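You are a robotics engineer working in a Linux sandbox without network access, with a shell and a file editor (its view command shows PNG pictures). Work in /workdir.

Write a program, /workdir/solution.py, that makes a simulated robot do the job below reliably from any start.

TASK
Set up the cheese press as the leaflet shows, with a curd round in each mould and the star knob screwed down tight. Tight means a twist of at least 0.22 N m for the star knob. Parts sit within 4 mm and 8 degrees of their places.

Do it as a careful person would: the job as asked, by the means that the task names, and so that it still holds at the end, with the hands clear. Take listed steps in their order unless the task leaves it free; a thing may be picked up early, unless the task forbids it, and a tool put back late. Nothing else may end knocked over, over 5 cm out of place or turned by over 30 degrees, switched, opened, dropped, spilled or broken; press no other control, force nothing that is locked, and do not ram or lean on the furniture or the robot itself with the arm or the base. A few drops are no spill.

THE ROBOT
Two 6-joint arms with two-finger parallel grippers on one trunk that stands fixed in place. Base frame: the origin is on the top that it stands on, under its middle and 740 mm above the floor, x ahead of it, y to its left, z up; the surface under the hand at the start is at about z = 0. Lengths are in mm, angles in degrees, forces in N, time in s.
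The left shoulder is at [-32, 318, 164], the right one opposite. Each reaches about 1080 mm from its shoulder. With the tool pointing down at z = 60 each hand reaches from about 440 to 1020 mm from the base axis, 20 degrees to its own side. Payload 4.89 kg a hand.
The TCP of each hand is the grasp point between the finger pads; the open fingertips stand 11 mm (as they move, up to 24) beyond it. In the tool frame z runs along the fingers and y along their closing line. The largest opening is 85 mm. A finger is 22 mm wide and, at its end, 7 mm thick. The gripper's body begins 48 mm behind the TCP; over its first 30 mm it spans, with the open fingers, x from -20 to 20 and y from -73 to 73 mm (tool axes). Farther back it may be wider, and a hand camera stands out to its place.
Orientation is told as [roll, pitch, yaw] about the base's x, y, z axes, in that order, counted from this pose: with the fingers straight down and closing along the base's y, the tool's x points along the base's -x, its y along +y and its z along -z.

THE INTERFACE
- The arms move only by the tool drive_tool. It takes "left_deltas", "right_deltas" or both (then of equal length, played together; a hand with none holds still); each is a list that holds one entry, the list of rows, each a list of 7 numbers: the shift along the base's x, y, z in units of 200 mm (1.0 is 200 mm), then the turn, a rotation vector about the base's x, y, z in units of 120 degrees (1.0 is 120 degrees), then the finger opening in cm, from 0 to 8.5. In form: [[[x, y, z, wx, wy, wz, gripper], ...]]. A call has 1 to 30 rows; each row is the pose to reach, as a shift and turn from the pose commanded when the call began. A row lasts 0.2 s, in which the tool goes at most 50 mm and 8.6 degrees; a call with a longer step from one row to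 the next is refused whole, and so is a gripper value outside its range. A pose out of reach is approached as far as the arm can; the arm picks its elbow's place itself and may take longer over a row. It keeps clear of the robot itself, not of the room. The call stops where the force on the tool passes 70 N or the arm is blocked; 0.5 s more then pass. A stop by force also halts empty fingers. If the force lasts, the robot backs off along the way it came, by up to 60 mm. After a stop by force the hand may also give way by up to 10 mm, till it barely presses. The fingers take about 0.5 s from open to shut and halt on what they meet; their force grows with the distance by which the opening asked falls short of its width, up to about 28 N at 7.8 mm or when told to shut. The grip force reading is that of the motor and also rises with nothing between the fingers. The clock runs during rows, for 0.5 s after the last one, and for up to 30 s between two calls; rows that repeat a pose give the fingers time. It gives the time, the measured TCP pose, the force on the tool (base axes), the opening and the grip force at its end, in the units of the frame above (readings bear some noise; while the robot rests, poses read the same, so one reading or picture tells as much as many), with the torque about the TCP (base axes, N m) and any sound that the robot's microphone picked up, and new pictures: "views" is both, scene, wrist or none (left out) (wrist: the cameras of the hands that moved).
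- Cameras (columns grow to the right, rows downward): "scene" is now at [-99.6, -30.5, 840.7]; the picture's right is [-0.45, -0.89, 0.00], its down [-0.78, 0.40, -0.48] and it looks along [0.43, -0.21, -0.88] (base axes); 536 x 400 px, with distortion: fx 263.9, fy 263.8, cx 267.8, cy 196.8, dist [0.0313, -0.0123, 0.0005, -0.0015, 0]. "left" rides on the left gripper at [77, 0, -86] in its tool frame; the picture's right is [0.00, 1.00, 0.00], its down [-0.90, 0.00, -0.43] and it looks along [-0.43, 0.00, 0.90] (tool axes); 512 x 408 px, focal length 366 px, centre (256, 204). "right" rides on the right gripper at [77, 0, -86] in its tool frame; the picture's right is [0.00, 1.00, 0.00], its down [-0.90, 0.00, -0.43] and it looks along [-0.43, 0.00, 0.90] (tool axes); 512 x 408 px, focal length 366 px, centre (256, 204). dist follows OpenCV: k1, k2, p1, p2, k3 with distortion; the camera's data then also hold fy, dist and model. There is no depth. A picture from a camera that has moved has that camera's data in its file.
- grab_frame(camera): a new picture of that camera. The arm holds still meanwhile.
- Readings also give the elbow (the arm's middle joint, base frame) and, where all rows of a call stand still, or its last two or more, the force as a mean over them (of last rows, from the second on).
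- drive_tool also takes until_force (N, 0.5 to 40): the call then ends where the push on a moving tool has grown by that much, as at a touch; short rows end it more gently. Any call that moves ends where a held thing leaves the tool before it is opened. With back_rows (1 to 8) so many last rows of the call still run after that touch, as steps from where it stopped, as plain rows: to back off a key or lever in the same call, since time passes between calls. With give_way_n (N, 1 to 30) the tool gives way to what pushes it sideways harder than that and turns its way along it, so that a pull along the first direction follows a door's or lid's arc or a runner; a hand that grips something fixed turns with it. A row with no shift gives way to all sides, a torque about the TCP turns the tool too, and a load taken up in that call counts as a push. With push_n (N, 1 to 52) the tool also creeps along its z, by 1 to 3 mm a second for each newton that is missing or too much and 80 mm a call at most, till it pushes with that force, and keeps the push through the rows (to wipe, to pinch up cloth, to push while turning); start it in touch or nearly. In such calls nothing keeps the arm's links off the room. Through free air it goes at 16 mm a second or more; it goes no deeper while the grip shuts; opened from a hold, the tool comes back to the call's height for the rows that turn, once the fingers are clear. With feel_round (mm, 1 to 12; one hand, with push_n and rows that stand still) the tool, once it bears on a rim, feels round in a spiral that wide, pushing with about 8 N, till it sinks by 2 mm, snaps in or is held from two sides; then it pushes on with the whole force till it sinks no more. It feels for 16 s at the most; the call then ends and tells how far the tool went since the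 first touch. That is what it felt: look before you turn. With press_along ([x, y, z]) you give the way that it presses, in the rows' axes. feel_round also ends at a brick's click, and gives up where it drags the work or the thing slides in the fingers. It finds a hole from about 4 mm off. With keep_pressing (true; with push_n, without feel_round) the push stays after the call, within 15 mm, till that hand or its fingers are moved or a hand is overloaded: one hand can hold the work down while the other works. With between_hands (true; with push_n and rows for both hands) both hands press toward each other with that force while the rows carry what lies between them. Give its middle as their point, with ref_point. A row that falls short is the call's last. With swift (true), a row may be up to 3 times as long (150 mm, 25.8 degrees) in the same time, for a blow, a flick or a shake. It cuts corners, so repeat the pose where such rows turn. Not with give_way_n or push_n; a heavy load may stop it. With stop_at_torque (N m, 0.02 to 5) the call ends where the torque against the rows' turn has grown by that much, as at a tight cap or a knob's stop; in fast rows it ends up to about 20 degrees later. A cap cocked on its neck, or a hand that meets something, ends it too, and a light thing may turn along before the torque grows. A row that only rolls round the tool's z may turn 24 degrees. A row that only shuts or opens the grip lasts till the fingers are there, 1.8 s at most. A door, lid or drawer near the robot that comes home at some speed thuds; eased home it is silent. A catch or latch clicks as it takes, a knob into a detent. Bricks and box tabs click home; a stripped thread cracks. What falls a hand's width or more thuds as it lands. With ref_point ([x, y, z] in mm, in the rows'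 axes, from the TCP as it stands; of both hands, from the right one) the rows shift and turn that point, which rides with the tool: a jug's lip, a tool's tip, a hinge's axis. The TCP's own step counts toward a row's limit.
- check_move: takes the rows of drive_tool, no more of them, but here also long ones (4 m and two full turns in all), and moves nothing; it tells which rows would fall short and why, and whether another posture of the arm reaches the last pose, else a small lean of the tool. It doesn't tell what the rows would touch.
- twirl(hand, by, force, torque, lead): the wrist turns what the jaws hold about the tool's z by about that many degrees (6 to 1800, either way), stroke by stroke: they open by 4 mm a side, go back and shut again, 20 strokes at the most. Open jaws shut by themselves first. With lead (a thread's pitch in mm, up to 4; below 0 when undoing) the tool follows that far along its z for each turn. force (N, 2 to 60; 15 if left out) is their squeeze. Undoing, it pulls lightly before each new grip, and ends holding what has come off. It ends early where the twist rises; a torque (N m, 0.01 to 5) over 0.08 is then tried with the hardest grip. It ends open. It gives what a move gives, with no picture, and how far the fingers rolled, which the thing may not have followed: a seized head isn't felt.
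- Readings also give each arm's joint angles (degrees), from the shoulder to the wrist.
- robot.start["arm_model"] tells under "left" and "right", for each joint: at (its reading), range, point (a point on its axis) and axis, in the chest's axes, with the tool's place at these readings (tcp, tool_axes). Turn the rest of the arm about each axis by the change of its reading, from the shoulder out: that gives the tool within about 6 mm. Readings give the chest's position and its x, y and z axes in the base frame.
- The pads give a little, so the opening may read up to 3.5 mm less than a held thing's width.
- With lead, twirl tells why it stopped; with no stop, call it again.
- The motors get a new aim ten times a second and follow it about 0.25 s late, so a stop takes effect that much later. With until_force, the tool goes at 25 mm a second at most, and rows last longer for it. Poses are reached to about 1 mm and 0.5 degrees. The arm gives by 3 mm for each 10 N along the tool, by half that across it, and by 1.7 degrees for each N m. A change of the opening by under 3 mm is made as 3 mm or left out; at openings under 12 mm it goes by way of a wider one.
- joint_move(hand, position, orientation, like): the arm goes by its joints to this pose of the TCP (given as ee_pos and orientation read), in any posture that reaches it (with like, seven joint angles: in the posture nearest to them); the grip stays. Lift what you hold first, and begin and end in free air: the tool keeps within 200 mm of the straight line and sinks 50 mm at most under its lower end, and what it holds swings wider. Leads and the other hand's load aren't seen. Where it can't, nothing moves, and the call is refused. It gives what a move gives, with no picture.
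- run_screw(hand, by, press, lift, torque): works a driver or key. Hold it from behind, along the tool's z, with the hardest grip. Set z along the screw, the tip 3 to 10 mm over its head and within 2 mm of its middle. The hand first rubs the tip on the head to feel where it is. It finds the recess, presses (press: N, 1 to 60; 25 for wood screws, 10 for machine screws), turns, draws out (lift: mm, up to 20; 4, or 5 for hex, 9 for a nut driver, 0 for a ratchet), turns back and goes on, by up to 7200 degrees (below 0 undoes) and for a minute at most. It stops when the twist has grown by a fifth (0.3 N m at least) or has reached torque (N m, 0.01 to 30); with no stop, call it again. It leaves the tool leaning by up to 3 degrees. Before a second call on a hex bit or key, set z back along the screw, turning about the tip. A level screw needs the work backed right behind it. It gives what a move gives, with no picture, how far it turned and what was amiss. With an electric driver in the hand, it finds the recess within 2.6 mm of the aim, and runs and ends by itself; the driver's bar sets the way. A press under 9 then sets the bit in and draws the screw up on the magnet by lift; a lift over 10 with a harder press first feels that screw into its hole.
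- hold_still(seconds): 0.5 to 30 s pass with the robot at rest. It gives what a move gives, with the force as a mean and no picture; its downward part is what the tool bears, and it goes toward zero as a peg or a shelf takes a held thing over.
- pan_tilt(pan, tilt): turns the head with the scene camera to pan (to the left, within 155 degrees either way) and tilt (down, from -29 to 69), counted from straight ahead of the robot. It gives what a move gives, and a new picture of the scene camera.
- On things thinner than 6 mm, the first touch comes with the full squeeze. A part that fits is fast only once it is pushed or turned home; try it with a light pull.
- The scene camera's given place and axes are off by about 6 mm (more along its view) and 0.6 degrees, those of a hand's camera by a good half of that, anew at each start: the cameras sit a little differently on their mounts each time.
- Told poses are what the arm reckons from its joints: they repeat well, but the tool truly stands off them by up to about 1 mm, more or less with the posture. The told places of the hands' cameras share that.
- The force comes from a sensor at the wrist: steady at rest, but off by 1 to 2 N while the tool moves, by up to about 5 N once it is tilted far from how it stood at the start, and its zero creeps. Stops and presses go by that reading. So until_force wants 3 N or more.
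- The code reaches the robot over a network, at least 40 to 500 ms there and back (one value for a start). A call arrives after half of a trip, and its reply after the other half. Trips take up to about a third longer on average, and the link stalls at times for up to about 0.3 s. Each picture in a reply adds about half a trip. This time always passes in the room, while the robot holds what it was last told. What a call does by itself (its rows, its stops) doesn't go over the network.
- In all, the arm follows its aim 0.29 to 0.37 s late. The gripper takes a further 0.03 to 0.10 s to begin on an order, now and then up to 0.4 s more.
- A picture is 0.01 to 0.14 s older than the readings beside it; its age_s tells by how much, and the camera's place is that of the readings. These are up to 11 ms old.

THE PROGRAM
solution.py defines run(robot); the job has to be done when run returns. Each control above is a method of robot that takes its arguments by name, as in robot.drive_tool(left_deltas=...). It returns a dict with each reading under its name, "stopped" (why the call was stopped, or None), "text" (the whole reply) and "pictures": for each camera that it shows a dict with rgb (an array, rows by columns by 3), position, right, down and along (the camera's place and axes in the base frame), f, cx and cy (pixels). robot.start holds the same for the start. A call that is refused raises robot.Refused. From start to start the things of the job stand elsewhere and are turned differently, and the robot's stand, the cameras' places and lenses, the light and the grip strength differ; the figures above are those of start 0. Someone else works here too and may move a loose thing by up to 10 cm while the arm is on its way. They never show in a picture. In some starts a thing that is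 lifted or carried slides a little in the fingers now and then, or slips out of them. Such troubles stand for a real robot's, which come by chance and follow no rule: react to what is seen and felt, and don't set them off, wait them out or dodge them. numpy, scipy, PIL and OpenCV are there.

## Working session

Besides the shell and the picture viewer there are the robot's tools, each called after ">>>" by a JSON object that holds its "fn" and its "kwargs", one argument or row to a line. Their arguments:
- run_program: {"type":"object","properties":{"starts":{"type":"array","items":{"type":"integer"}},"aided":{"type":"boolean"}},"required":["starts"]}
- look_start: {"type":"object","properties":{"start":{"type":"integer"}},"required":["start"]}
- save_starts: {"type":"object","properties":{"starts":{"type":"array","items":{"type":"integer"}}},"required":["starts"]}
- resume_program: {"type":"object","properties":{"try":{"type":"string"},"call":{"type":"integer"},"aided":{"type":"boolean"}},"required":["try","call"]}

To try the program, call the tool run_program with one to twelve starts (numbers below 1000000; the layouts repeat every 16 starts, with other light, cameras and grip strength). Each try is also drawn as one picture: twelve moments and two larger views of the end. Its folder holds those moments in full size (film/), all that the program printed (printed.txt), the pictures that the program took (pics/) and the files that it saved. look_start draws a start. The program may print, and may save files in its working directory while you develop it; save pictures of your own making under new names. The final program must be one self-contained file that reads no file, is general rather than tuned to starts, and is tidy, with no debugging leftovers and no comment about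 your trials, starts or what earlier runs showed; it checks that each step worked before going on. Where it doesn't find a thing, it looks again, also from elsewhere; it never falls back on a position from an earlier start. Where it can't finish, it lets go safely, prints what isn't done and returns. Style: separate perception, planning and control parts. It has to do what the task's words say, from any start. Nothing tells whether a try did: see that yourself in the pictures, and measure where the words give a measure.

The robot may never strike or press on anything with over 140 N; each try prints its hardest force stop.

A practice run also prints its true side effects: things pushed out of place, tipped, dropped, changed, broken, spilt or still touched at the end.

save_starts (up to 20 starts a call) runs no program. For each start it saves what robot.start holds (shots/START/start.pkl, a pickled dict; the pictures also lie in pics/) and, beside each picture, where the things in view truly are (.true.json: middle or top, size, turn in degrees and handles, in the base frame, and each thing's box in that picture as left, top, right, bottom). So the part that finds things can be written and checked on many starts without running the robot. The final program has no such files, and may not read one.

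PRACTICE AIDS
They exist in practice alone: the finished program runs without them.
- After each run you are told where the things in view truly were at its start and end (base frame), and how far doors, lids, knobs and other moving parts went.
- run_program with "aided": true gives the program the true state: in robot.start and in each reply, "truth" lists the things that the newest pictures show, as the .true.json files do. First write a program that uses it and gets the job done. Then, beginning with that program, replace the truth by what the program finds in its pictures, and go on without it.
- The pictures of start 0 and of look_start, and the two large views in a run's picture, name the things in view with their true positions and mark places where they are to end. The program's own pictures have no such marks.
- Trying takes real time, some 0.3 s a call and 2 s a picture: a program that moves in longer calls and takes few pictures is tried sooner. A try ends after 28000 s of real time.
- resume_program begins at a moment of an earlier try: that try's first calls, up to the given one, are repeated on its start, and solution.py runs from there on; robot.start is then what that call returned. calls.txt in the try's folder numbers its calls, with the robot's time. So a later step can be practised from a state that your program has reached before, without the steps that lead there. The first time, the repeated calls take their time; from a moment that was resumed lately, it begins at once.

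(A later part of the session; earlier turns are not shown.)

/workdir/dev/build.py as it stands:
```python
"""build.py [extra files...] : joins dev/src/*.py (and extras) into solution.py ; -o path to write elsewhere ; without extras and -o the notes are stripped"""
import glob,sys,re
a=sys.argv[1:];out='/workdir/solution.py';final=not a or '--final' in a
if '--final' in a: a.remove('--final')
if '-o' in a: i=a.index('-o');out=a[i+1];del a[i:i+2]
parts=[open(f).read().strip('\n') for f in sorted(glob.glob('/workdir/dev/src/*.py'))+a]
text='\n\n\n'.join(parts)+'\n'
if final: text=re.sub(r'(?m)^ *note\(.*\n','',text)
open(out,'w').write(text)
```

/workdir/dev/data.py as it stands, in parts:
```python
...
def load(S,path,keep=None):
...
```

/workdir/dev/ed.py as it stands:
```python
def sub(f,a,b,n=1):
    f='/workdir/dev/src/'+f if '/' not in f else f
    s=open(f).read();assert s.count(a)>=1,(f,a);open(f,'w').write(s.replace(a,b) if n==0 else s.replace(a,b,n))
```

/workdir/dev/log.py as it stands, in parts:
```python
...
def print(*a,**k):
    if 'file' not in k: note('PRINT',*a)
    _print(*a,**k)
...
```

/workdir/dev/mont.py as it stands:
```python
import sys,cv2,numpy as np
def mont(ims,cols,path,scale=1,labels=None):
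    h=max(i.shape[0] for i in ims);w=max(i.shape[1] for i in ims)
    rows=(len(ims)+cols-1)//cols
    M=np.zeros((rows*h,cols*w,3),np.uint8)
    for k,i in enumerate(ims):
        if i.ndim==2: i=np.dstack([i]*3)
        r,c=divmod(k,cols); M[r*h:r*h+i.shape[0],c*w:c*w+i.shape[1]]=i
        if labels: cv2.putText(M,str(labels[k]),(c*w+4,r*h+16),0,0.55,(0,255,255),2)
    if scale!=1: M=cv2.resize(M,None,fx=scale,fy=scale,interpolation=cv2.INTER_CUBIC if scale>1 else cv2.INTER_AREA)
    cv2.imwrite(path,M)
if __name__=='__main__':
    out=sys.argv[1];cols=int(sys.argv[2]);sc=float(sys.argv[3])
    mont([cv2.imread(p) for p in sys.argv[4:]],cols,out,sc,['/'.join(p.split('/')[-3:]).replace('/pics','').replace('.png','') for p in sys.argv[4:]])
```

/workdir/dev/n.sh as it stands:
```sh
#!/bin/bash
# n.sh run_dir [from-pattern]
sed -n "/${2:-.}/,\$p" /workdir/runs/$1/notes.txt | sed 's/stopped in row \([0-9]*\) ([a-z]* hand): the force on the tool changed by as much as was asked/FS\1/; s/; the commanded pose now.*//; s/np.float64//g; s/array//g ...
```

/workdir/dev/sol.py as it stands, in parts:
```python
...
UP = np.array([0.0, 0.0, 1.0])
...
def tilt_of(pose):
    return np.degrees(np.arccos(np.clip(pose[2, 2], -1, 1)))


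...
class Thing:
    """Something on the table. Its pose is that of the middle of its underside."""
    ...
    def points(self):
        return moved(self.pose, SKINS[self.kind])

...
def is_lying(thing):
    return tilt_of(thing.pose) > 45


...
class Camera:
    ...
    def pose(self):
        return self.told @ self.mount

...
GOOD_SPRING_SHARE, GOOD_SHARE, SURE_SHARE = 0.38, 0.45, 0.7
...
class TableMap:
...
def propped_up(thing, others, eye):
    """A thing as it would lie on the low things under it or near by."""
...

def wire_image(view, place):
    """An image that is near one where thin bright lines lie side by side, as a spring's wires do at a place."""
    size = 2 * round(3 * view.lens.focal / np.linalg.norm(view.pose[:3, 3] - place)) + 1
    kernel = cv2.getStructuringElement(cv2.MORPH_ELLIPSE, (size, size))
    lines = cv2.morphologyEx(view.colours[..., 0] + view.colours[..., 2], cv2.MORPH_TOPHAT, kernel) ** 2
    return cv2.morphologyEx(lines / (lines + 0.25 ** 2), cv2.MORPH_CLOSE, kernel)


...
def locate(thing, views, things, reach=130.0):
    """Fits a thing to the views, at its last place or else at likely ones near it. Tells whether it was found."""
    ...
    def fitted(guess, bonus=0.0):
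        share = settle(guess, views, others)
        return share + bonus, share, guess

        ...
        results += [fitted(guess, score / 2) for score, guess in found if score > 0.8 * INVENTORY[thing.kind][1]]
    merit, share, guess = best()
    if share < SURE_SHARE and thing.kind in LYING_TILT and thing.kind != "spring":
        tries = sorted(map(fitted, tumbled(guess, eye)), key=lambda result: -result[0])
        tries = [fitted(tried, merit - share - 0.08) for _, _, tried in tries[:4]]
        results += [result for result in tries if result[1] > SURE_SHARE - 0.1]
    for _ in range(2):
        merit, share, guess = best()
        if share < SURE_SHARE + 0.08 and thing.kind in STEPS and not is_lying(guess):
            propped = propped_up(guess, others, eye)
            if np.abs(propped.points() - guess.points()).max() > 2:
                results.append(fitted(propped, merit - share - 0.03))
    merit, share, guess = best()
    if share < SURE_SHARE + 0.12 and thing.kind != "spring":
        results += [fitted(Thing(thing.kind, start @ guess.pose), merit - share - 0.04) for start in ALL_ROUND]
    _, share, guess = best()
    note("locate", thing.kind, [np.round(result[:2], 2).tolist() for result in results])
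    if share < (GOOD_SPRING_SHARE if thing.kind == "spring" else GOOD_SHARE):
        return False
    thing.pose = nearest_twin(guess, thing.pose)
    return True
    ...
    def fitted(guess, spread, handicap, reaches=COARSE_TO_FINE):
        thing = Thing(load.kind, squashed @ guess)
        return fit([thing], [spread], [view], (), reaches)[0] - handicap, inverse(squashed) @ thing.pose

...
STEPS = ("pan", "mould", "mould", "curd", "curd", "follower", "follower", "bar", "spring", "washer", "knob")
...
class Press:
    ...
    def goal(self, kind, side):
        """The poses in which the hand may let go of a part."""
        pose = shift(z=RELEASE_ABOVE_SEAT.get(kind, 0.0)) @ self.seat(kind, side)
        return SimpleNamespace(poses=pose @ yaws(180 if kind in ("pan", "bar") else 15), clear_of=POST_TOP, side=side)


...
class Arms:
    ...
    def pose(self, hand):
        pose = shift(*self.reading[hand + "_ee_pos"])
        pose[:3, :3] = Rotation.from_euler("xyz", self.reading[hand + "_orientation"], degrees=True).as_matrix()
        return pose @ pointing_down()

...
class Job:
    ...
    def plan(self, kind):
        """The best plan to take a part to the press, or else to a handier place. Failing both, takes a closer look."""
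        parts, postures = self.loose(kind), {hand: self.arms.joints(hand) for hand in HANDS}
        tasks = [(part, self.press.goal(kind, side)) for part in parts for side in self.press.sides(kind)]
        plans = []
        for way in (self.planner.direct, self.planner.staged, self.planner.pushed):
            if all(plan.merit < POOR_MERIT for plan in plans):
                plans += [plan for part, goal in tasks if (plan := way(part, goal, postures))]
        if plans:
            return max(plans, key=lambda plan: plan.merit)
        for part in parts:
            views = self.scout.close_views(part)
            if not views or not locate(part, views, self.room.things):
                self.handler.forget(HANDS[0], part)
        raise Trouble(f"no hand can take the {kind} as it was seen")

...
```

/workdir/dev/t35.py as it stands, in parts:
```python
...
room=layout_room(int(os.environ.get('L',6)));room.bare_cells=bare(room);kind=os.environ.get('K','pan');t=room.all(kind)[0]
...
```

```bash
cd /workdir/dev; export OMP_NUM_THREADS=1 OPENBLAS_NUM_THREADS=1; python3 - <<'E'
from ed import sub
sub('src/16_stock.py','''def wire_image(view, place):''','''def steady(thing, things):
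    """Sets a thing that is all but flat on what it stands on exactly onto that."""
    propped = propped_up(thing, [other for other in things if other is not thing], thing.middle + UP)
    if tilt_of(propped.pose) < 1 and np.abs(propped.points() - thing.points()).max() < 3.5:
        thing.pose = propped.pose


def wire_image(view, place):''')
sub('src/16_stock.py','''        if share < SURE_SHARE + 0.08 and thing.kind in STEPS and not is_lying(guess):
            propped = propped_up(guess, others, eye)
            if np.abs(propped.points() - guess.points()).max() > 2:
                results.append(fitted(propped, merit - share - 0.03))
''','''        if thing.kind in STEPS and not is_lying(guess):
            propped = propped_up(guess, others, eye)
            flat = max(tilt_of(propped.pose), tilt_of(guess.pose)) < 3
            if np.abs(propped.points() - guess.points()).max() > 2 and (flat or share < SURE_SHARE + 0.08):
                results.append(fitted(propped, merit - share + (0.05 if flat else -0.03)))
''')
sub('src/60_job.py','''        tasks = [(part, self.press.goal(kind, side))''','''        for part in parts:
            steady(part, self.room.things)
        tasks = [(part, self.press.goal(kind, side))''')
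E
python3 build.py -o sol.py; cat t34.py; cat snap.py; head -30 t35.py
```

```text
import sys;sys.path.insert(0,'/workdir/dev')
import snap,numpy as np,sol as S,cv2
np.set_printoptions(precision=1,suppress=True,linewidth=200)
ims=[]
for a in sys.argv[1:]:
    run,n=a.split(':');l={l['n']:l for l in snap.log(run)}[int(n)]
    im=np.full((600,600,3),255,np.uint8);c=np.array(l['reading'][list(l['picture'])[0]+'_ee_pos'][:2])
    P=lambda p:(int(300-(p[1]-c[1])),int(300-(p[0]-c[0])))
    for h,col in (('right',(255,0,0)),('left',(0,150,0))):
        o,e,r=S.arm_capsules(h,snap.joints(l,h))
        print(h,snap.joints(l,h),l['reading'][h+'_ee_pos'],l['reading'][h+'_orientation'])
        for i,(p,q,rr) in enumerate(zip(o[0],e[0],r)):
            if min(p[2],q[2])-rr<260:
                for t in np.linspace(0,1,5): cv2.circle(im,P(p+t*(q-p)),int(rr),col,1)
    for k,p in l['things']:
        for q in S.Thing(k,p).points(): cv2.circle(im,P(q),0,(0,0,255),-1)
        if k in('pan','base'): print(k,p[:3,3],S.yaw_of(p))
    cv2.circle(im,P(c),4,(0,0,0),-1)
    ims.append(im)
cv2.imwrite('/workdir/view/a.png',np.hstack(ims))
import pickle,numpy as np
def room_of(S,d):
    r=S.Room(d['edges']);r.things=[S.Thing(k,p) for k,p in d['things']];r.clutter=d['clutter'] if isinstance(d['clutter'],list) else [d['clutter']];r.bare_cells=d['bare'];r.travel_height=d['height'];return r
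def snaps(run): return pickle.load(open(f'/workdir/runs/{run}/snaps.pkl','rb'))
def log(run): return pickle.load(open(f'/workdir/runs/{run}/log.pkl','rb'))
def joints(l,h): return np.delete(np.array(l['reading'][h+'_joint angles'],float),2)
import sys;sys.argv=sys.argv[:1]+[]
exec(open('t9.py').read())
np.set_printoptions(precision=1,suppress=True,linewidth=200)
import os
room=layout_room(int(os.environ.get('L',6)));room.bare_cells=bare(room);kind=os.environ.get('K','pan');t=room.all(kind)[0]
for hand in HANDS:
    sp=Space(room,hand,[t])
    for g in grasps(kind):
        load=Thing(kind,inverse(g.pose))
        for i,pose in enumerate(t.pose@twins(t)):
            end=pose@g.pose
            for out,cost in exits(end,load):
                tools=np.array([shift(*(s*out))@end for s in WAY_SHARES]);j=joint_angles(hand,tools)
                if not within_limits(j).all(): continue
                arm=arm_capsules(hand,j)
                m1=sp.margins(arm,slice(1,7),own_gap=16.0).min();m2=sp.travel_margins(j[-1],8,load)[0];m3=sp.travel_margins(j[-1],8)[0]
                if m1>-10: print(hand,g.tilt,g.pose[:2,3],i,out,'way',round(m1),'top',round(m2),'top noload',round(m3),'hand',round(sp.hand_gap(tools,hand_slabs(2.3,8)),1),'load',round(sp.load_gap(end,out,load),1),'snag',slab_distance(moved(end,load.points())+np.linspace(0,1,25)[:,None,None]*out,FOOT_COLLARS).min().round(1))
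```

```bash
cd /workdir/dev; cat ov.py; ls -t t*.py | head -12; grep -l "locate(" t*.py
```

```text
"""ov.py run n1 n2 ... : overlays of the held/nearest thing in logged pictures"""
import sol as S,numpy as np,cv2,data,show,sys
from mont import mont
run=sys.argv[1];ns=[int(a) for a in sys.argv[3:]];kind=sys.argv[2]
V=data.load(S,f'/workdir/runs/{run}/log.pkl',lambda l:l['n'] in ns);ims=[]
for v in V:
    T=[S.Thing(k,p) for k,p in v.log['things']]
    L=[S.Thing(k,v.tool@p) for h,(k,p) in v.log['load'].items() if h==v.cam]
    C=[t for t in T+L if t.kind==kind];t=min(C,key=lambda t:np.linalg.norm(t.pose[:3,3]-v.tool[:3,3]))
    ims.append(show.overlay(S,v,[t],T+L,size=480,pad=25))
mont(ims,3,'../view/a.png',1.0)
t46.py
t45.py
t44.py
t35.py
t43.py
t42.py
t41.py
t40.py
t39.py
t38.py
t36.py
t37.py
t15.py
t16.py
t25.py
t32.py
```

```bash
cd /workdir/dev; export OMP_NUM_THREADS=1 OPENBLAS_NUM_THREADS=1; cat > t47.py <<'E'
"""t47.py RUN... : replays locate at the hover pictures for washer/knob and prints z before/after"""
import sol as S,numpy as np,data,sys
np.set_printoptions(precision=1,suppress=True,linewidth=200)
S.note=lambda *a:None
for run in sys.argv[1:]:
    V=data.load(S,f'/workdir/runs/{run}/log.pkl',lambda l:l['tag']=='reach')
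    for v in V:
        T=[S.Thing(k,p) for k,p in v.log['things']]
        C=[t for t in T if t.kind in S.STEPS and t.pose[2,3]<28];t=min(C,key=lambda t:np.linalg.norm((t.pose[:3,3]-v.tool[:3,3])[:2]))
        if t.kind not in('washer','knob','curd'): continue
        p0=t.pose.copy();S.steady(t,T);p1=t.pose.copy();ok=S.locate(t,[v],T)
        print(run,v.log['n'],t.kind,p0[:3,3],round(S.tilt_of(p0),1),'steady',round(p1[2,3],1),round(S.tilt_of(p1),1),'->',ok,t.pose[:3,3],round(S.tilt_of(t.pose),1))
E
python3 t47.py 052_start112 052_start110 052_start115 052_start105 052_start109 052_start81 049_start82 049_start85
```

```text
052_start112 179 curd [ 693.4 -472.     0.2] 0.0 steady 0.0 0.0 -> True [ 689.1 -471.4   -0.1] 0.0
052_start112 203 curd [ 384.5 -527.9    5.4] 0.2 steady 6.8 0.0 -> True [ 383.9 -524.6    5.8] 0.3
052_start112 314 washer [ 436.1 -572.3    4.9] 0.2 steady 6.8 0.0 -> True [ 436.8 -571.9    7. ] 0.0
052_start112 320 washer [ 497.4 -572.2    5.1] 0.3 steady 5.1 0.3 -> True [ 497.2 -574.7    0.2] 0.0
052_start112 328 washer [ 496.  -573.5    4.8] 0.3 steady 4.8 0.3 -> True [ 498.6 -573.4    0.2] 0.0
052_start112 336 washer [ 496.9 -571.7    4.5] 0.3 steady 4.5 0.3 -> True [ 500.5 -573.6    0.3] 0.0
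052_start112 344 washer [ 499.7 -573.2    4.4] 0.3 steady 4.4 0.3 -> True [ 498.7 -571.5    0.2] 0.0
052_start112 373 knob [ 463.7 -336.4   -0.4] 1.3 steady -0.4 1.3 -> True [ 465.9 -335.6    0.2] 0.9
052_start112 377 knob [ 465.9 -335.6    0.2] 0.9 steady 0.2 0.9 -> True [ 463.4 -336.8    0.2] 2.1
052_start112 379 knob [ 463.4 -336.8    0.2] 2.1 steady 0.2 2.1 -> True [ 463.1 -336.7   -0.2] 0.9
052_start110 142 curd [ 286.1 -504.7    0.1] 0.0 steady 0.0 0.0 -> True [ 284.9 -501.3   -0.2] 0.0
052_start110 168 curd [ 202.3 -435.5    5.4] 8.0 steady 5.4 8.0 -> True [ 202.9 -434.2    3.9] 10.1
052_start110 277 washer [ 204.1 -324.4    6.5] 0.0 steady 6.1 0.0 -> False [ 204.1 -324.4    6.1] 0.0
052_start110 285 washer [ 199.4 -315.5    6.2] 0.0 steady 6.1 0.0 -> True [ 199.6 -315.5    6.2] 0.0
052_start110 308 knob [  27.  -149.6   -0.5] 0.0 steady 0.0 0.0 -> True [  26.3 -148.9    0. ] 0.0
052_start115 145 curd [ 606.8 -241.2    0.2] 0.0 steady 0.0 0.0 -> True [ 603.8 -239.8   -0.1] 0.0
052_start115 171 curd [ 315.7 -573.4   -0.2] 0.0 steady 0.0 0.0 -> True [ 314.7 -572.1   -0.2] 0.0
052_start115 295 washer [ 520.5 -328.9    8.1] 0.0 steady 6.8 0.0 -> True [ 519.5 -328.2    7.1] 0.0
052_start115 316 knob [ 645.3 -451.6   -0.3] 0.0 steady 0.0 0.0 -> True [ 642.7 -450.3   -0. ] 0.0
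052_start105 148 curd [ 455.4 -463.8    0.1] 0.0 steady 0.0 0.0 -> True [ 453.2 -461.3   -0.3] 0.0
052_start105 173 curd [ 206.1 -434.7    4.5] 11.6 steady 4.5 11.6 -> True [ 206.4 -433.3    4.3] 12.4
052_start105 278 washer [391.9 -52.7  -0.5] 0.0 steady 0.0 0.0 -> True [389.7 -53.8  -0.2] 0.0
052_start105 298 knob [ 576.7 -330.8    6.3] 8.1 steady 6.3 8.1 -> True [ 571.8 -327.6    7.6] 2.5
052_start105 300 knob [ 571.8 -327.6    7.6] 2.5 steady 8.0 0.0 -> True [ 572.2 -327.3    8. ] 1.8
052_start109 155 curd [ 383.6 -503.     5.9] 0.4 steady 6.1 0.0 -> True [ 380.9 -500.6    6.2] 0.2
052_start109 179 curd [ 422.5 -564.8    4.2] 12.4 steady 4.2 12.4 -> True [ 416.  -562.1    4.6] 12.1
052_start109 181 curd [ 416.  -562.1    4.6] 12.1 steady 4.6 12.1 -> True [ 416.  -562.2    4.3] 12.1
052_start109 287 washer [ 195.3 -457.1    0. ] 0.0 steady 0.0 0.0 -> True [ 195.  -456.4    0.1] 0.0
052_start109 307 knob [ 463.4 -347.7    6.8] 2.3 steady 7.6 0.0 -> True [ 460.4 -347.4    8.4] 0.8
052_start109 309 knob [ 460.3 -347.4    8.4] 0.9 steady 7.6 0.0 -> True [ 461.2 -347.2    8. ] 2.6
052_start81 139 curd [ 392.8 -617.5    3.8] 8.6 steady 3.8 8.6 -> True [ 392.5 -616.3    3.6] 9.2
052_start81 163 curd [ 300.5 -608.6    2.7] 10.5 steady 2.7 10.5 -> True [ 298.9 -607.8    3.9] 10.4
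052_start81 270 washer [ 525.1 -214.3   -1. ] 0.0 steady 0.0 0.0 -> True [ 523.4 -214.9    0.2] 0.0
052_start81 291 knob [ 544.4 -562.    -0. ] 0.0 steady 0.0 0.0 -> True [ 542.  -562.8    0. ] 0.0
049_start82 139 curd [ 560.9 -538.    -0.2] 0.0 steady 0.0 0.0 -> True [ 557.  -535.9   -0.1] 0.0
049_start82 164 curd [ 223.3 -544.3   -0.2] 0.0 steady 0.0 0.0 -> True [ 221.3 -542.5   -0.2] 0.0
049_start82 268 washer [ 442.  -542.5    5.7] 0.0 steady 6.4 0.0 -> True [ 440.  -540.9    6.4] 0.0
049_start82 288 knob [ 383.2 -450.8    5.6] 0.0 steady 6.4 0.0 -> True [ 380.4 -449.9    5.9] 0.0
049_start85 147 curd [ 225.9 -346.2   -0. ] 0.0 steady 0.0 0.0 -> True [ 224.4 -345.3   -0.2] 0.0
049_start85 172 curd [ 442.8 -476.2   -0.2] 0.0 steady 0.0 0.0 -> True [ 440.8 -473.6   -0.1] 0.0
049_start85 284 washer [ 405.9 -132.7    6.7] 1.7 steady 7.4 0.0 -> True [ 405.9 -132.4    8.5] 3.1
049_start85 286 washer [ 405.9 -132.4    8.5] 3.2 steady 8.5 3.2 -> True [ 405.6 -132.7    9.6] 2.1
049_start85 306 knob [ 383.7 -285.    -0.4] 0.0 steady 0.0 0.0 -> True [ 382.  -284.5   -0.1] 0.0
```

```bash
cd /workdir/dev; python3 build.py log.py; cp -r src /tmp/src_053
```

```text
(no output)
```

>>> {"fn": "run_program", "kwargs": {
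  "starts": [98,100,101,150,119,104,106,124]
}}

```text
start 98: the program ran to its end; ended at 1119 s after 421 calls; force stops 0; side effects: none; picture: runs/053_start98/film.png
truly, at the start (base frame, mm): drip pan middle [-3.0, -179.0, 12.0], turned 52.0 degrees; cheese mould middle [348.0, -186.0, 28.0], turned 25.0 degrees; curd round middle [558.0, -535.0, 23.0], turned 84.0 degrees; wooden follower middle [478.0, -243.0, 26.0], turned -67.0 degrees; cheese mould middle [384.0, -47.0, 28.0], turned 151.0 degrees; curd round middle [222.0, -542.0, 23.0], turned 122.0 degrees; wooden follower middle [658.0, -325.0, 26.0], turned -148.0 degrees; press bar middle [178.0, -69.0, 8.0], turned -167.0 degrees; press spring middle [433.0, -396.0, 15.0], turned -169.0 degrees; thrust washer middle [440.0, -540.0, 11.0], turned -142.0 degrees; star knob middle [381.0, -449.0, 17.0], turned 2.0 degrees; leaflet middle [592.0, 103.0, 133.0], turned -32.0 degrees; press base middle [272.0, -294.0, 91.0], turned -45.0 degrees; drying board middle [547.0, -400.0, 14.0], turned -45.0 degrees
truly, at the end (base frame, mm): drip pan middle [271.0, -295.0, 37.0], turned -46.0 degrees; cheese mould middle [307.0, -331.0, 57.0], turned -125.0 degrees; wooden follower middle [308.0, -332.0, 104.0], turned -58.0 degrees; cheese mould middle [235.0, -257.0, 57.0], turned -135.0 degrees; wooden follower middle [235.0, -258.0, 104.0], turned -134.0 degrees; press bar middle [270.0, -295.0, 120.0], turned 134.0 degrees; star knob middle [271.0, -294.0, 178.0], turned -67.0 degrees; press base middle [271.0, -294.0, 91.0], turned -45.0 degrees; cheese slate middle [411.0, -490.0, 3.0], turned -45.0 degrees; drying board middle [547.0, -400.0, 14.0], turned -45.0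 degrees
A viewpoint was left out: there is no free way for the left arm.
A viewpoint was left out: there is no free way for the left arm.
A viewpoint was left out: there is no free way for the left arm.
A viewpoint was left out: there is no free way for the left arm.
A viewpoint was left out: there is no free way for the left arm.
Setback: the right arm was stopped: stopped in row 23 (right hand): the held thing left the tool; the commanded pose is now the measured one.
Setback: the curd has slipped out of the fingers.
Setback: the right arm was stopped: stopped in row 19 (right hand): the held thing left the tool; the commanded pose is now the measured one.
Setback: the right arm was stopped: stopped in row 7 (right hand): the held thing left the tool; the commanded pose is now the measured one.
Setback: the bar has slipped out of the fingers.
The press is set up and its knob is tight.

start 100: the program ran to its end; ended at 852 s after 319 calls; force stops 0; side effects: none; picture: runs/053_start100/film.png
truly, at the start (base frame, mm): drip pan middle [2.0, -222.0, 12.0], turned -95.0 degrees; cheese mould middle [197.0, -98.0, 28.0], turned -13.0 degrees; curd round middle [415.0, -482.0, 23.0], turned 100.0 degrees; wooden follower middle [510.0, -588.0, 26.0], turned 52.0 degrees; cheese mould middle [225.0, 15.0, 28.0], turned 166.0 degrees; curd round middle [273.0, -589.0, 29.0], turned 14.0 degrees; wooden follower middle [606.0, -307.0, 26.0], turned 175.0 degrees; press bar middle [378.0, -244.0, 8.0], turned -39.0 degrees; press spring middle [424.0, -160.0, 15.0], turned -94.0 degrees; thrust washer middle [458.0, -400.0, 5.0], turned 71.0 degrees; star knob middle [513.0, -333.0, 19.0], turned 140.0 degrees; leaflet middle [609.0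, 33.0, 133.0], turned -60.0 degrees; press base middle [271.0, -294.0, 91.0], turned -45.0 degrees; cheese slate middle [277.0, -535.0, 3.0], turned -54.0 degrees; drying board middle [568.0, -399.0, 14.0], turned -45.0 degrees
truly, at the end (base frame, mm): drip pan middle [271.0, -296.0, 37.0], turned 135.0 degrees; cheese mould middle [234.0, -259.0, 57.0], turned 121.0 degrees; wooden follower middle [235.0, -259.0, 104.0], turned 97.0 degrees; cheese mould middle [307.0, -333.0, 57.0], turned -29.0 degrees; curd round middle [234.0, -258.0, 55.0], turned -125.0 degrees; wooden follower middle [308.0, -334.0, 104.0], turned -156.0 degrees; press bar middle [271.0, -296.0, 120.0], turned -46.0 degrees; thrust washer middle [270.0, -296.0, 163.0], turned 55.0 degrees; star knob middle [271.0, -295.0, 178.0], turned 21.0 degrees; press base middle [271.0, -295.0, 91.0], turned -46.0 degrees; cheese slate middle [277.0, -535.0, 3.0], turned -54.0 degrees
Setback: the spring is not between the fingers.
The press is set up and its knob is tight.

start 101: the program ran to its end; ended at 915 s after 329 calls; force stops 0; side effects: none; picture: runs/053_start101/film.png
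truly, at the start (base frame, mm): drip pan middle [115.0, 160.0, 12.0], turned -124.0 degrees; cheese mould middle [-94.0, -59.0, 28.0], turned 120.0 degrees; curd round middle [441.0, -474.0, 23.0], turned 105.0 degrees; wooden follower middle [610.0, -339.0, 26.0], turned -63.0 degrees; cheese mould middle [286.0, 9.0, 28.0], turned 53.0 degrees; wooden follower middle [594.0, -190.0, 26.0], turned 176.0 degrees; press bar middle [38.0, -184.0, 8.0], turned -47.0 degrees; press spring middle [316.0, -94.0, 15.0], turned 80.0 degrees; thrust washer middle [407.0, -132.0, 13.0], turned 156.0 degrees; star knob middle [383.0, -284.0, 11.0], turned -162.0 degrees; leaflet middle [567.0, 206.0, 133.0], turned -56.0 degrees; cheese slate middle [340.0, -349.0, 3.0], turned -45.0 degrees; drying board middle [449.0, -207.0, 14.0], turned -42.0 degrees
truly, at the end (base frame, mm): drip pan middle [200.0, -153.0, 37.0], turned 135.0 degrees; cheese mould middle [163.0, -116.0, 57.0], turned 28.0 degrees; curd round middle [163.0, -116.0, 55.0], turned -168.0 degrees; wooden follower middle [162.0, -117.0, 104.0], turned -18.0 degrees; cheese mould middle [237.0, -189.0, 57.0], turned -98.0 degrees; wooden follower middle [237.0, -188.0, 104.0], turned 162.0 degrees; press bar middle [201.0, -153.0, 120.0], turned -43.0 degrees; press spring middle [200.0, -151.0, 143.0], turned 35.0 degrees; star knob middle [200.0, -152.0, 178.0], turned 54.0 degrees; press base middle [200.0, -152.0, 91.0], turned -45.0 degrees; cheese slate middle [340.0, -349.0, 3.0], turned -45.0 degrees; drying board middle [449.0, -207.0, 14.0], turned -42.0 degrees
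The press is set up and its knob is tight.

start 150: the program ran to its end; ended at 835 s after 321 calls; force stops 0; side effects: none; picture: runs/053_start150/film.png
truly, at the start (base frame, mm): drip pan middle [13.0, -299.0, 12.0], turned 38.0 degrees; cheese mould middle [322.0, -46.0, 28.0], turned -60.0 degrees; curd round middle [440.0, -448.0, 26.0], turned 11.0 degrees; cheese mould middle [85.0, -79.0, 28.0], turned 178.0 degrees; curd round middle [451.0, -642.0, 23.0], turned 105.0 degrees; wooden follower middle [603.0, -582.0, 26.0], turned -12.0 degrees; press bar middle [378.0, -166.0, 8.0], turned -179.0 degrees; press spring middle [682.0, -437.0, 15.0], turned 81.0 degrees; thrust washer middle [576.0, -320.0, 5.0], turned -162.0 degrees; star knob middle [436.0, -291.0, 11.0], turned 27.0 degrees; leaflet middle [643.0, -59.0, 133.0], turned -59.0 degrees; press base middle [271.0, -294.0, 91.0], turned -45.0 degrees; drying board middle [547.0, -400.0, 14.0], turned -45.0 degrees
truly, at the end (base frame, mm): drip pan middle [270.0, -294.0, 37.0], turned 135.0 degrees; cheese mould middle [234.0, -257.0, 57.0], turned -120.0 degrees; wooden follower middle [234.0, -257.0, 104.0], turned -170.0 degrees; cheese mould middle [306.0, -331.0, 57.0], turned 178.0 degrees; wooden follower middle [307.0, -331.0, 104.0], turned 17.0 degrees; press bar middle [271.0, -295.0, 120.0], turned 134.0 degrees; press spring middle [270.0, -294.0, 143.0], turned 51.0 degrees; thrust washer middle [271.0, -295.0, 163.0], turned -133.0 degrees; star knob middle [271.0, -294.0, 178.0], turned 38.0 degrees; press base middle [271.0, -294.0, 91.0], turned -45.0 degrees; cheese slate middle [442.0, -512.0, 3.0], turned -20.0 degrees; drying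 board middle [547.0, -400.0, 14.0], turned -45.0 degrees
The press is set up and its knob is tight.

start 119: the program ran to its end; ended at 896 s after 327 calls; force stops 0; side effects: none; picture: runs/053_start119/film.png
truly, at the start (base frame, mm): drip pan middle [0.0, -229.0, 12.0], turned -89.0 degrees; cheese mould middle [228.0, 116.0, 28.0], turned -71.0 degrees; wooden follower middle [480.0, -168.0, 26.0], turned 91.0 degrees; cheese mould middle [180.0, -7.0, 28.0], turned -169.0 degrees; curd round middle [603.0, -480.0, 23.0], turned 175.0 degrees; wooden follower middle [493.0, -384.0, 26.0], turned -46.0 degrees; press bar middle [317.0, -124.0, 8.0], turned -45.0 degrees; press spring middle [667.0, -261.0, 15.0], turned -22.0 degrees; thrust washer middle [415.0, -94.0, 5.0], turned -81.0 degrees; leaflet middle [614.0, 39.0, 133.0], turned -47.0 degrees; cheese slate middle [411.0, -420.0, 3.0], turned -45.0 degrees; drying board middle [547.0, -330.0, 14.0], turned -45.0 degrees
truly, at the end (base frame, mm): drip pan middle [271.0, -223.0, 37.0], turned -45.0 degrees; cheese mould middle [308.0, -259.0, 57.0], turned -10.0 degrees; curd round middle [308.0, -258.0, 55.0], turned -9.0 degrees; wooden follower middle [308.0, -258.0, 104.0], turned 76.0 degrees; cheese mould middle [233.0, -186.0, 57.0], turned 146.0 degrees; curd round middle [232.0, -188.0, 55.0], turned -139.0 degrees; wooden follower middle [233.0, -186.0, 104.0], turned -16.0 degrees; press bar middle [271.0, -223.0, 120.0], turned -43.0 degrees; press spring middle [271.0, -223.0, 143.0], turned 43.0 degrees; star knob middle [271.0, -224.0, 178.0], turned -2.0 degrees; press base middle [271.0, -224.0, 91.0], turned -45.0 degrees; cheese slate middle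 [411.0, -420.0, 3.0], turned -45.0 degrees; drying board middle [547.0, -330.0, 14.0], turned -45.0 degrees
A rest was left out: there is no free way for the right arm.
A rest was left out: there is no free way for the right arm.
A rest was left out: there is no free way for the right arm.
Setback: the spring is not between the fingers.
The press is set up and its knob is tight.

start 104: the program ran to its end; ended at 819 s after 330 calls; force stops 0; side effects: none; picture: runs/053_start104/film.png
truly, at the start (base frame, mm): drip pan middle [248.0, 253.0, 12.0], turned 4.0 degrees; cheese mould middle [238.0, 366.0, 28.0], turned 82.0 degrees; curd round middle [125.0, -177.0, 29.0], turned -91.0 degrees; wooden follower middle [102.0, 14.0, 26.0], turned -83.0 degrees; cheese mould middle [467.0, 245.0, 28.0], turned -91.0 degrees; curd round middle [105.0, 95.0, 23.0], turned 159.0 degrees; wooden follower middle [260.0, -179.0, 26.0], turned -89.0 degrees; press bar middle [436.0, 36.0, 8.0], turned -145.0 degrees; press spring middle [357.0, -85.0, 15.0], turned 29.0 degrees; thrust washer middle [525.0, -255.0, 5.0], turned 8.0 degrees; star knob middle [268.0, -306.0, 11.0], turned -139.0 degrees; leaflet middle [672.0, 103.0, 133.0], turned -78.0 degrees; drying board middle [354.0, -220.0, 14.0], turned -90.0 degrees; mortar middle [769.0, -545.0, 45.0], turned -20.0 degrees
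truly, at the end (base frame, mm): drip pan middle [233.0, 51.0, 37.0], turned 91.0 degrees; cheese mould middle [233.0, -1.0, 57.0], turned -173.0 degrees; wooden follower middle [233.0, 103.0, 105.0], turned -84.0 degrees; cheese mould middle [233.0, 102.0, 57.0], turned -75.0 degrees; curd round middle [232.0, 101.0, 56.0], turned 141.0 degrees; wooden follower middle [233.0, -1.0, 104.0], turned -74.0 degrees; press bar middle [233.0, 50.0, 120.0], turned -90.0 degrees; press spring middle [232.0, 52.0, 143.0], turned 43.0 degrees; star knob middle [234.0, 51.0, 178.0], turned 159.0 degrees; press base middle [234.0, 51.0, 91.0], turned -90.0 degrees; cheese slate middle [147.0, -193.0, 3.0], turned -100.0 degrees; drying board middle [354.0, -220.0, 14.0], turned -90.0 degrees
Setback: the right arm was stopped: stopped in row 4 (right hand): the held thing left the tool; the commanded pose is now the measured one.
Setback: the washer has slipped out of the fingers.
The press is set up and its knob is tight.

start 106: the program ran to its end; ended at 778 s after 328 calls; force stops 0; side effects: none; picture: runs/053_start106/film.png
truly, at the start (base frame, mm): drip pan middle [25.0, 169.0, 12.0], turned -179.0 degrees; cheese mould middle [451.0, -135.0, 28.0], turned -152.0 degrees; wooden follower middle [279.0, -220.0, 26.0], turned -90.0 degrees; cheese mould middle [327.0, 200.0, 28.0], turned -83.0 degrees; curd round middle [547.0, -311.0, 23.0], turned -106.0 degrees; wooden follower middle [-4.0, -181.0, 26.0], turned 55.0 degrees; press bar middle [355.0, -44.0, 8.0], turned -91.0 degrees; thrust washer middle [426.0, -337.0, 5.0], turned 5.0 degrees; drying board middle [354.0, -320.0, 14.0], turned -90.0 degrees; press base middle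 [234.0, -50.0, 91.0], turned -90.0 degrees; cheese slate middle [194.0, -288.0, 3.0], turned -90.0 degrees; leaflet middle [754.0, -12.0, 133.0], turned -85.0 degrees
truly, at the end (base frame, mm): drip pan middle [234.0, -51.0, 37.0], turned -90.0 degrees; cheese mould middle [234.0, -102.0, 57.0], turned 177.0 degrees; wooden follower middle [234.0, -102.0, 104.0], turned -60.0 degrees; cheese mould middle [234.0, 1.0, 57.0], turned -54.0 degrees; curd round middle [234.0, 1.0, 55.0], turned -107.0 degrees; wooden follower middle [234.0, 2.0, 104.0], turned 24.0 degrees; press bar middle [234.0, -49.0, 120.0], turned -90.0 degrees; press spring middle [234.0, -49.0, 143.0], turned 90.0 degrees; star knob middle [233.0, -50.0, 178.0], turned 0.0 degrees; press base middle [233.0, -50.0, 91.0], turned -90.0 degrees; cheese slate middle [194.0, -287.0, 3.0], turned -90.0 degrees; drying board middle [354.0, -320.0, 14.0], turned -90.0 degrees
Setback: the left arm was stopped: stopped in row 6 (left hand): the held thing left the tool; the commanded pose is now the measured one.
Setback: the knob has slipped out of the fingers.
The press is set up and its knob is tight.

start 124: the program ran to its end; ended at 863 s after 344 calls; force stops 0; side effects: none; picture: runs/053_start124/film.png
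truly, at the start (base frame, mm): drip pan middle [16.0, -240.0, 12.0], turned 128.0 degrees; cheese mould middle [88.0, 149.0, 28.0], turned -132.0 degrees; curd round middle [368.0, -372.0, 29.0], turned -48.0 degrees; wooden follower middle [424.0, -312.0, 26.0], turned -45.0 degrees; cheese mould middle [198.0, -9.0, 28.0], turned -93.0 degrees; curd round middle [482.0, -445.0, 29.0], turned 91.0 degrees; wooden follower middle [573.0, -121.0, 26.0], turned 172.0 degrees; press bar middle [438.0, -124.0, 8.0], turned -67.0 degrees; press spring middle [372.0, -161.0, 15.0], turned 59.0 degrees; star knob middle [538.0, -544.0, 11.0], turned 74.0 degrees; leaflet middle [682.0, 102.0, 133.0], turned -45.0 degrees; cheese slate middle [411.0, -420.0, 3.0], turned -45.0 degrees; press base middle [272.0, -223.0, 91.0], turned -45.0 degrees; drying board middle [547.0, -330.0, 14.0], turned -45.0 degrees
truly, at the end (base frame, mm): drip pan middle [270.0, -223.0, 37.0], turned 135.0 degrees; cheese mould middle [307.0, -260.0, 57.0], turned -62.0 degrees; wooden follower middle [307.0, -261.0, 104.0], turned -29.0 degrees; cheese mould middle [233.0, -187.0, 57.0], turned -63.0 degrees; curd round middle [232.0, -187.0, 55.0], turned 123.0 degrees; wooden follower middle [233.0, -188.0, 104.0], turned 139.0 degrees; press bar middle [271.0, -225.0, 120.0], turned -45.0 degrees; press spring middle [270.0, -225.0, 143.0], turned 58.0 degrees; thrust washer middle [271.0, -223.0, 163.0], turned -136.0 degrees; star knob middle [271.0, -224.0, 178.0], turned 8.0 degrees; press base middle [271.0, -224.0, 91.0], turned -45.0 degrees; cheese slate middle [411.0, -420.0, 3.0], turned -45.0 degrees; drying board middle [547.0, -330.0, 14.0], turned -45.0 degrees
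A viewpoint was left out: the left arm did not get through.
A viewpoint was left out: the left arm did not get through.
A rest was left out: there is no free way for the right arm.
A rest was left out: there is no free way for the right arm.
A rest was left out: there is no free way for the right arm.
Setback: the left arm was stopped: stopped in row 10 (left hand): the held thing left the tool; the commanded pose is now the measured one.
Setback: the mould has slipped out of the fingers.
The press is set up and its knob is tight.
```

```bash
cd /workdir/dev; ./n.sh 053_start98 "STEP curd" 150 | grep -v "lowered\|guide\|locate\|down " | head -150
```

```text
136@366 STEP curd
136@366 plan curd right 0 -1 30 60
136@366 rest left [0. -5. 40. 35. 90. -25.4] -46
139@380 hover curd 5.1 [555.9 -534.8 -0.2] 0.0
143@387 grip {} z 56.7 F [0.1, 0.2, 0.6] T [-0.01, 0.03, 0.02] w 51.9 0.1 
144@389 grip {} z 56.7 F [0.0, 0.2, 0.4] T [-0.01, -0.03, 0.01] w 49.3 0.1 
145@390 grip {} z 56.8 F [-0.1, 0.2, 0.6] T [-0.02, 0.0, 0.01] w 46.4 0.5 
146@392 grip {} z 57.0 F [-0.1, 0.0, 1.0] T [0.01, -0.01, 0.01] w 43.5 1.5 
147@393 grip {} z 57.0 F [-0.4, -0.1, 1.2] T [0.02, -0.05, 0.01] w 43.5 1.8 
149@395 held [0.76, 0.67, 0.75, 0.67] 6 0.76 [-0.2 1. 0. ] [-0. 0. -0.] 43.5
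151@400 held [0.72, 0.63, 0.71, 0.63] 6 0.72 [0.8 -1.3 0.1] [0. 0. -0.] 43.5
154@407 held [0.77, 0.67, 0.77, 0.66] 6 0.77 [-0. 0.1 -0. ] [-0. 0. -0.] 43.5
159@416 grip {} z 109.9 F [0.0, -0.3, 0.2] T [0.07, 0.01, 0.03] w 57.1 0.0 
161@419 placed 1 0.64 [-0.9 -0.6 -0.3] [0.1 0.3 -0. ] [0.93]
161@419 STEP curd
161@419 plan curd right 15 1 30 52
163@423 hover curd 2.5 [221. -542.4 -0.2] 0.0
167@431 grip {} z 59.8 F [-0.6, -0.2, 0.6] T [0.02, -0.06, 0.0] w 52.5 0.0 
168@432 grip {} z 59.8 F [-0.5, -0.1, 0.6] T [0.02, -0.09, 0.0] w 49.3 0.2 
169@434 grip {} z 59.3 F [-0.1, -0.1, 0.7] T [0.0, 0.0, 0.01] w 47.3 0.1 stopped in row 1 (right hand): the held thing left the tool; the commanded po
170@435 grip {} z 59.8 F [0.0, -0.2, 2.8] T [-0.02, 0.01, 0.02] w 43.5 2.4 
171@436 grip {} z 59.8 F [0.0, -0.4, 2.8] T [0.0, 0.01, 0.02] w 43.5 2.5 
173@438 held [0.66, 0.58, 0.65, 0.58] 6 0.66 [0.1 -1. 0.1] [0. 0. 0.] 43.2
174@445 play {} z 293.4 F [-0.2, -1.4, -0.5] T [0.21, -0.03, 0.06] w 42.3 0.1 stopped in row 23 (right hand): the held thing left the tool; the comman
174@445 PRINT Setback: the right arm was stopped: stopped in row 23 (right hand): the held thing left the tool; the commanded pose is now the measured
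175@445 held [0.34, 0.27, 0.37, 0.26] 44 0.37 [-1.3 -0.2 -0.3] [-0. 0. -0.] 42.3
177@449 held [0.12, 0.06, 0.12, 0.08] 80 0.12 [2.5 1.8 2.3] [-0. 0.4 -0. ] 42.3
178@452 grip {} z 261.6 F [0.8, -1.0, -0.8] T [0.14, 0.09, 0.04] w 57.1 0.0 
178@452 PRINT Setback: the curd has slipped out of the fingers.
179@452 placed 1 0.42 [-1.2 1.2 0.1] [-0.1 0.2 -0. ] [0.02]
179@452 rest right [-160. -5. 40. 35. 90. -120.] -82
189@480 placed 3 0.43 [0.7 -0.6 0.7] [0.1 -0.4 -0. ] [0.02, 0.01, 0.05]
189@480 rest left [0. -5. 40. 35. 90. 120.] -75
196@498 find 150.0 right 3 ['curd']
196@498 rest right [0. -5. 40. 35. 90. 40.7] -17
219@548 find 400.0 right 14 []
219@548 plan curd right 45.0 None 25 14
221@559 hover curd 1.2 [361.8 -550.2 23.6] 90.0
225@569 grip {} z 31.3 F [-0.6, -0.5, 0.3] T [-0.02, 0.02, -0.01] w 52.5 0.1 
226@570 grip {} z 31.3 F [-0.7, -0.4, 0.3] T [-0.03, 0.01, -0.02] w 49.3 0.0 
227@572 grip {} z 31.3 F [-0.2, -0.5, 0.5] T [-0.01, 0.03, 0.01] w 46.4 0.4 
228@573 grip {} z 31.5 F [-0.3, -0.3, 1.4] T [-0.05, 0.01, -0.01] w 43.2 1.6 
229@574 grip {} z 31.5 F [0.0, -0.4, 1.6] T [-0.05, 0.05, 0.01] w 43.2 0.9 
231@576 held [0.7, 0.7, 0.7, 0.7] 6 0.7 [-0.1 0.8 0.1] [0. -0. 0.] 43.2
232@581 play {} z 115.5 F [-1.1, -0.7, 0.6] T [-0.1, -0.14, -0.1] w 43.2 1.3 stopped in row 19 (right hand): the held thing left the tool; the command
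232@581 PRINT Setback: the right arm was stopped: stopped in row 19 (right hand): the held thing left the tool; the commanded pose is now the measured
233@581 held [0.34, 0.38, 0.4, 0.36] 44 0.62 [-4.9 -1.9 4.1] [-0. -3.2 -0. ] 43.2
235@585 held [0.74, 0.66, 0.74, 0.66] 6 0.74 [-0.4 -0.1 -0.4] [0. 0. 0.] 43.2
239@595 grip {} z 37.9 F [-1.0, -0.6, 1.1] T [-0.1, -0.06, -0.08] w 57.1 0.0 
240@597 plan curd right 0 1 30 71
242@600 hover curd 1.7 [410.3 -128.3 -0.2] 0.0
246@608 grip {} z 56.9 F [0.0, -0.4, 0.3] T [0.07, 0.02, 0.03] w 51.9 0.1 
247@610 grip {} z 56.9 F [0.0, 0.0, 0.4] T [0.05, 0.0, 0.03] w 49.3 0.1 
248@611 grip {} z 57.0 F [0.1, -0.1, 0.5] T [0.04, 0.01, 0.03] w 46.7 0.6 
249@612 grip {} z 57.3 F [-0.3, -0.4, 1.3] T [0.08, 0.0, 0.02] w 43.5 2.4 
250@614 grip {} z 57.3 F [-0.2, -0.4, 1.3] T [0.09, 0.0, 0.03] w 43.5 2.0 
252@616 held [0.73, 0.67, 0.72, 0.66] 6 0.73 [-0.4 -0.7 0. ] [0. 0.1 -0. ] 43.5
254@619 held [0.63, 0.53, 0.61, 0.53] 30 0.63 [-1. -0.5 -0. ] [0. 0. -0.] 43.5
257@627 held [0.73, 0.63, 0.72, 0.62] 6 0.73 [0.5 0.6 -0. ] [0. 0. -0.] 43.5
262@636 grip {} z 109.5 F [-0.2, -0.1, -0.2] T [0.03, 0.0, 0.03] w 57.1 0.1 
264@639 placed 1 0.66 [-0. 0.2 -0.2] [0.2 0.1 -0. ] [0.94]
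264@639 STEP follower
264@639 plan follower right 0 -1 30 70
266@643 hover follower 3.1 [476.6 -244.2 0.3] 0.0
270@651 grip {} z 38.8 F [-0.4, -0.3, 0.8] T [0.05, -0.06, 0.03] w 24.1 18.5 
272@653 held [0.36, 0.49, 0.69, 0.6] 6 0.69 [0.9 -1.2 0.1] [0. -0.1 -0. ] 24.1
274@656 held [0.74, 0.64, 0.74, 0.64] 6 0.74 [-0.1 0.4 0. ] [0. -0. -0.] 24.1
277@663 held [0.73, 0.59, 0.73, 0.6] 6 0.73 [0. 0.1 0. ] [0. -0. -0.] 24.1
281@670 grip {} z 112.3 F [-0.5, -0.4, 1.2] T [0.07, -0.02, 0.01] w 35.7 0.3 
283@672 placed 1 0.66 [0.4 -0.5 0.5] [0. 0.2 -0. ] [0.95]
283@672 STEP follower
283@672 plan follower right 0 1 30 66
285@676 hover follower 3.7 [656.3 -325.5 0.3] 0.0
289@684 grip {} z 38.5 F [-0.6, -0.5, 0.7] T [0.11, -0.06, 0.01] w 24.1 19.6 
291@686 held [0.65, 0.59, 0.65, 0.56] 30 0.65 [-0.3 -0.6 -0. ] [0.1 0. 0. ] 24.1
293@690 held [0.66, 0.6, 0.66, 0.59] 6 0.66 [0.4 -0.1 -0. ] [0. 0. 0.] 24.1
296@698 held [0.73, 0.62, 0.73, 0.62] 6 0.73 [0.4 -0.2 -0. ] [0. 0. -0.] 24.1
300@704 grip {} z 113.3 F [-0.3, 0.0, 0.1] T [0.0, -0.02, 0.04] w 35.7 0.3 
302@707 placed 1 0.64 [0.1 -0.1 0.4] [0.1 0.3 -0. ] [0.96]
302@707 STEP bar
302@707 plan bar right 0 0 30 59
304@711 hover bar 2.2 [177.1 -70.1 0.6] 0.0
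308@719 grip {} z 30.0 F [0.1, -0.2, 0.2] T [0.07, -0.03, 0.02] w 33.9 21.4 
310@721 held [0.85, 0.75, 0.83, 0.75] 6 0.85 [0.2 0.2 -0.1] [0. -0. 0.3] 33.9
311@724 play {} z 207.7 F [-0.5, -0.2, -0.3] T [0.03, -0.06, -0.02] w 23.5 0.1 stopped in row 7 (right hand): the held thing left the tool; the comman
311@724 PRINT Setback: the right arm was stopped: stopped in row 7 (right hand): the held thing left the tool; the commanded pose is now the measured 
312@724 held [0.14, 0.03, 0.16, 0.03] 80 0.19 [14.7 -2. -10.6] [1.7 84.3 1.9] 23.5
313@727 grip {} z 207.7 F [-0.1, -0.2, -0.2] T [0.05, 0.01, 0.0] w 44.7 0.1 
313@727 PRINT Setback: the bar has slipped out of the fingers.
314@727 placed 1 0.33 [0.6 0.8 -0.6] [0. -0.1 0.4] [0.45]
314@727 rest right [-144. -5. 40. 35. 90. 48.5] -80
322@751 placed 3 0.33 [0.4 0.3 -0.3] [-0. -0.3 -0.5] [0.52, 0.42, 0.43]
322@751 rest left [0. -5. 40. 35. 90. -120.] -95
329@770 find 150.0 right 3 []
329@770 plan bar right 0 0 14 43
331@775 hover bar 1.4 [277.8 -166.2 0.6] 0.0
335@783 grip {} z 30.3 F [-0.5, -0.7, 0.2] T [0.13, -0.03, 0.02] w 33.9 21.3 
337@785 held [0.78, 0.69, 0.78, 0.69] 6 0.78 [0.2 -0.5 -0. ] [-0. -0. -0.2] 33.9
339@788 held [0.81, 0.71, 0.81, 0.71] 6 0.81 [-0.3 0. 0. ] [-0. 0. 0.1] 33.9
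342@792 held [0.76, 0.65, 0.76, 0.65] 6 0.76 [-0.2 -0.3 -0. ] [-0. -0. -0.] 33.9
347@803 grip {} z 143.0 F [-0.6, -0.5, 0.3] T [0.1, -0.06, 0.01] w 44.4 0.1 
349@805 placed 1 0.83 [-0.5 -0.3 0.5] [-0.2 -0.2 -0.1] [0.96]
349@805 STEP spring
349@805 plan spring right 0 0 19 55
351@809 hover spring 4.0 [431.1 -397. -0. ] 0.0
355@817 grip {} z 32.2 F [-0.5, -0.6, 0.6] T [0.1, -0.04, 0.01] w 19.7 18.4 
357@819 held [0.7, 0.52, 0.71, 0.56] 6 0.71 [-0.1 0.2 0. ] [-0. -0. -0.] 19.7
359@824 held [0.81, 0.61, 0.76, 0.58] 6 0.81 [0.2 0.3 0. ] [-0. 0. 0.] 19.7
362@827 held [0.77, 0.61, 0.75, 0.62] 6 0.77 [0.2 -0.2 0. ] [-0. 0. 0.] 19.7
367@837 grip {} z 160.7 F [-0.3, -0.8, 0.2] T [0.14, -0.02, 0.0] w 28.7 0.2 
369@839 placed 1 0.71 [0.4 -0. -0.1] [0.1 -0.5 0. ] [0.5]
369@839 STEP washer
369@839 plan washer right 15 0 13 45
371@843 hover washer 3.4 [438.7 -540.1 6.7] 0.0
375@851 grip {} z 34.2 F [-1.5, -0.3, 0.3] T [0.11, -0.17, 0.06] w 27.5 18.8 
377@853 held [0.67, 0.62, 0.68, 0.71] 6 0.71 [-3.1 0.1 3. ] [0. -2.7 0. ] 27.5
379@856 held [0.76, 0.6, 0.77, 0.61] 6 0.77 [0.6 -0. 0.2] [0. -0. 0.] 27.3
382@859 held [0.73, 0.67, 0.74, 0.65] 6 0.74 [0.1 -0.2 0. ] [-0. -0. -0.] 27.3
385@864 held [0.66, 0.57, 0.65, 0.59] 6 0.66 [-0.3 0.1 -0.1] [-0. -0. -0.] 27.3
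386@879 feel_round {'feel_round': 4.0, 'push_n': 8.0, 'press_along': [0, 0, -1]} z 185.0 F [-1.0, 1.6, 1.9] T [-0.02, -0.25, 0.04] w 26.7 18.0 stopped
386@879 text: ['the right tool went since the first touch: [-0.5, -1.2, -2.3]', 'stopped in row 1 (right hand): it sank and bears again, or is held fr
387@880 grip {} z 185.0 F [-1.8, 0.3, 0.5] T [-0.03, -0.24, 0.05] w 36.5 0.1 
389@882 placed 1 0.82 [0.2 -0.1 -0.4] [-0.1 -0.1 0. ] [0.59]
389@882 STEP knob
389@882 plan knob right 0 0 13 57
391@885 hover knob 4.5 [379.5 -448.4 6. ] 0.0
395@893 grip {} z 31.4 F [-0.9, -0.2, 0.5] T [0.03, -0.08, 0.02] w 45.5 19.0 
397@895 held [0.69, 0.7, 0.68, 0.69] 6 0.7 [-0.3 0. 0.2] [0.3 1.3 0.6] 45.5
399@898 held [0.79, 0.7, 0.82, 0.72] 6 0.82 [-0.6 0.5 -0. ] [0. -0. 0.1] 45.5
402@902 held [0.79, 0.69, 0.79, 0.69] 6 0.79 [0.3 0.1 -0. ] [0. 0. 0.] 45.5
405@906 held [0.81, 0.7, 0.81, 0.71] 6 0.81 [0.1 -0. -0. ] [0. -0. -0.2] 45.5
406@914 feel_round {'feel_round': 4.0, 'push_n': 8.0, 'press_along': [0, 0, -1]} z 201.5 F [3.2, 3.3, -1.0] T [0.0, 0.04, 0.03] w 45.2 18.7 stopped in
406@914 text: ['the right tool went since the first touch: [0.0, 0.1, -0.3]', 'stopped in row 1 (right hand): it sank and bears again, or is held from
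409@937 twirl {'hand': 'right', 'by': 360, 'force': 25, 'torque': 0.35, 'lead': 1.5} [270.9, -294.5, 200.4] [0.6, 1.1, -134.2] ['fingers rolled: 360.0
411@1006 twirl {'hand': 'right', 'by': 1800, 'force': 25, 'torque': 0.35, 'lead': 1.5} [271.0, -294.4, 197.7] [0.0, -0.1, -154.1] ['fingers rolled: 92
413@1072 twirl {'hand': 'right', 'by': 1800, 'force': 25, 'torque': 0.35, 'lead': 1.5} [271.6, -294.2, 195.6] [0.5, -0.5, -154.5] ['fingers rolled: 90
415@1099 twirl {'hand': 'right', 'by': 1800, 'force': 25, 'torque': 0.35, 'lead': 1.5} [270.8, -295.0, 194.0] [0.0, 0.2, -69.3] ['fingers rolled: 80.0
417@1112 twirl {'hand': 'right', 'by': 1800, 'force': 25, 'torque': 0.35, 'lead': 1.5} [270.6, -294.6, 193.8] [-0.2, 0.2, -68.9] ['fingers rolled: 0.0
418@1114 grip {} z 193.9 F [-0.5, -0.6, -0.1] T [0.09, -0.04, 0.0] w 67.6 0.0 
420@1115 placed 1 0.82 [0.3 -0.1 -0.1] [0.1 0.1 38.5] [0.93]
420@1115 PRINT The press is set up and its knob is tight.
```

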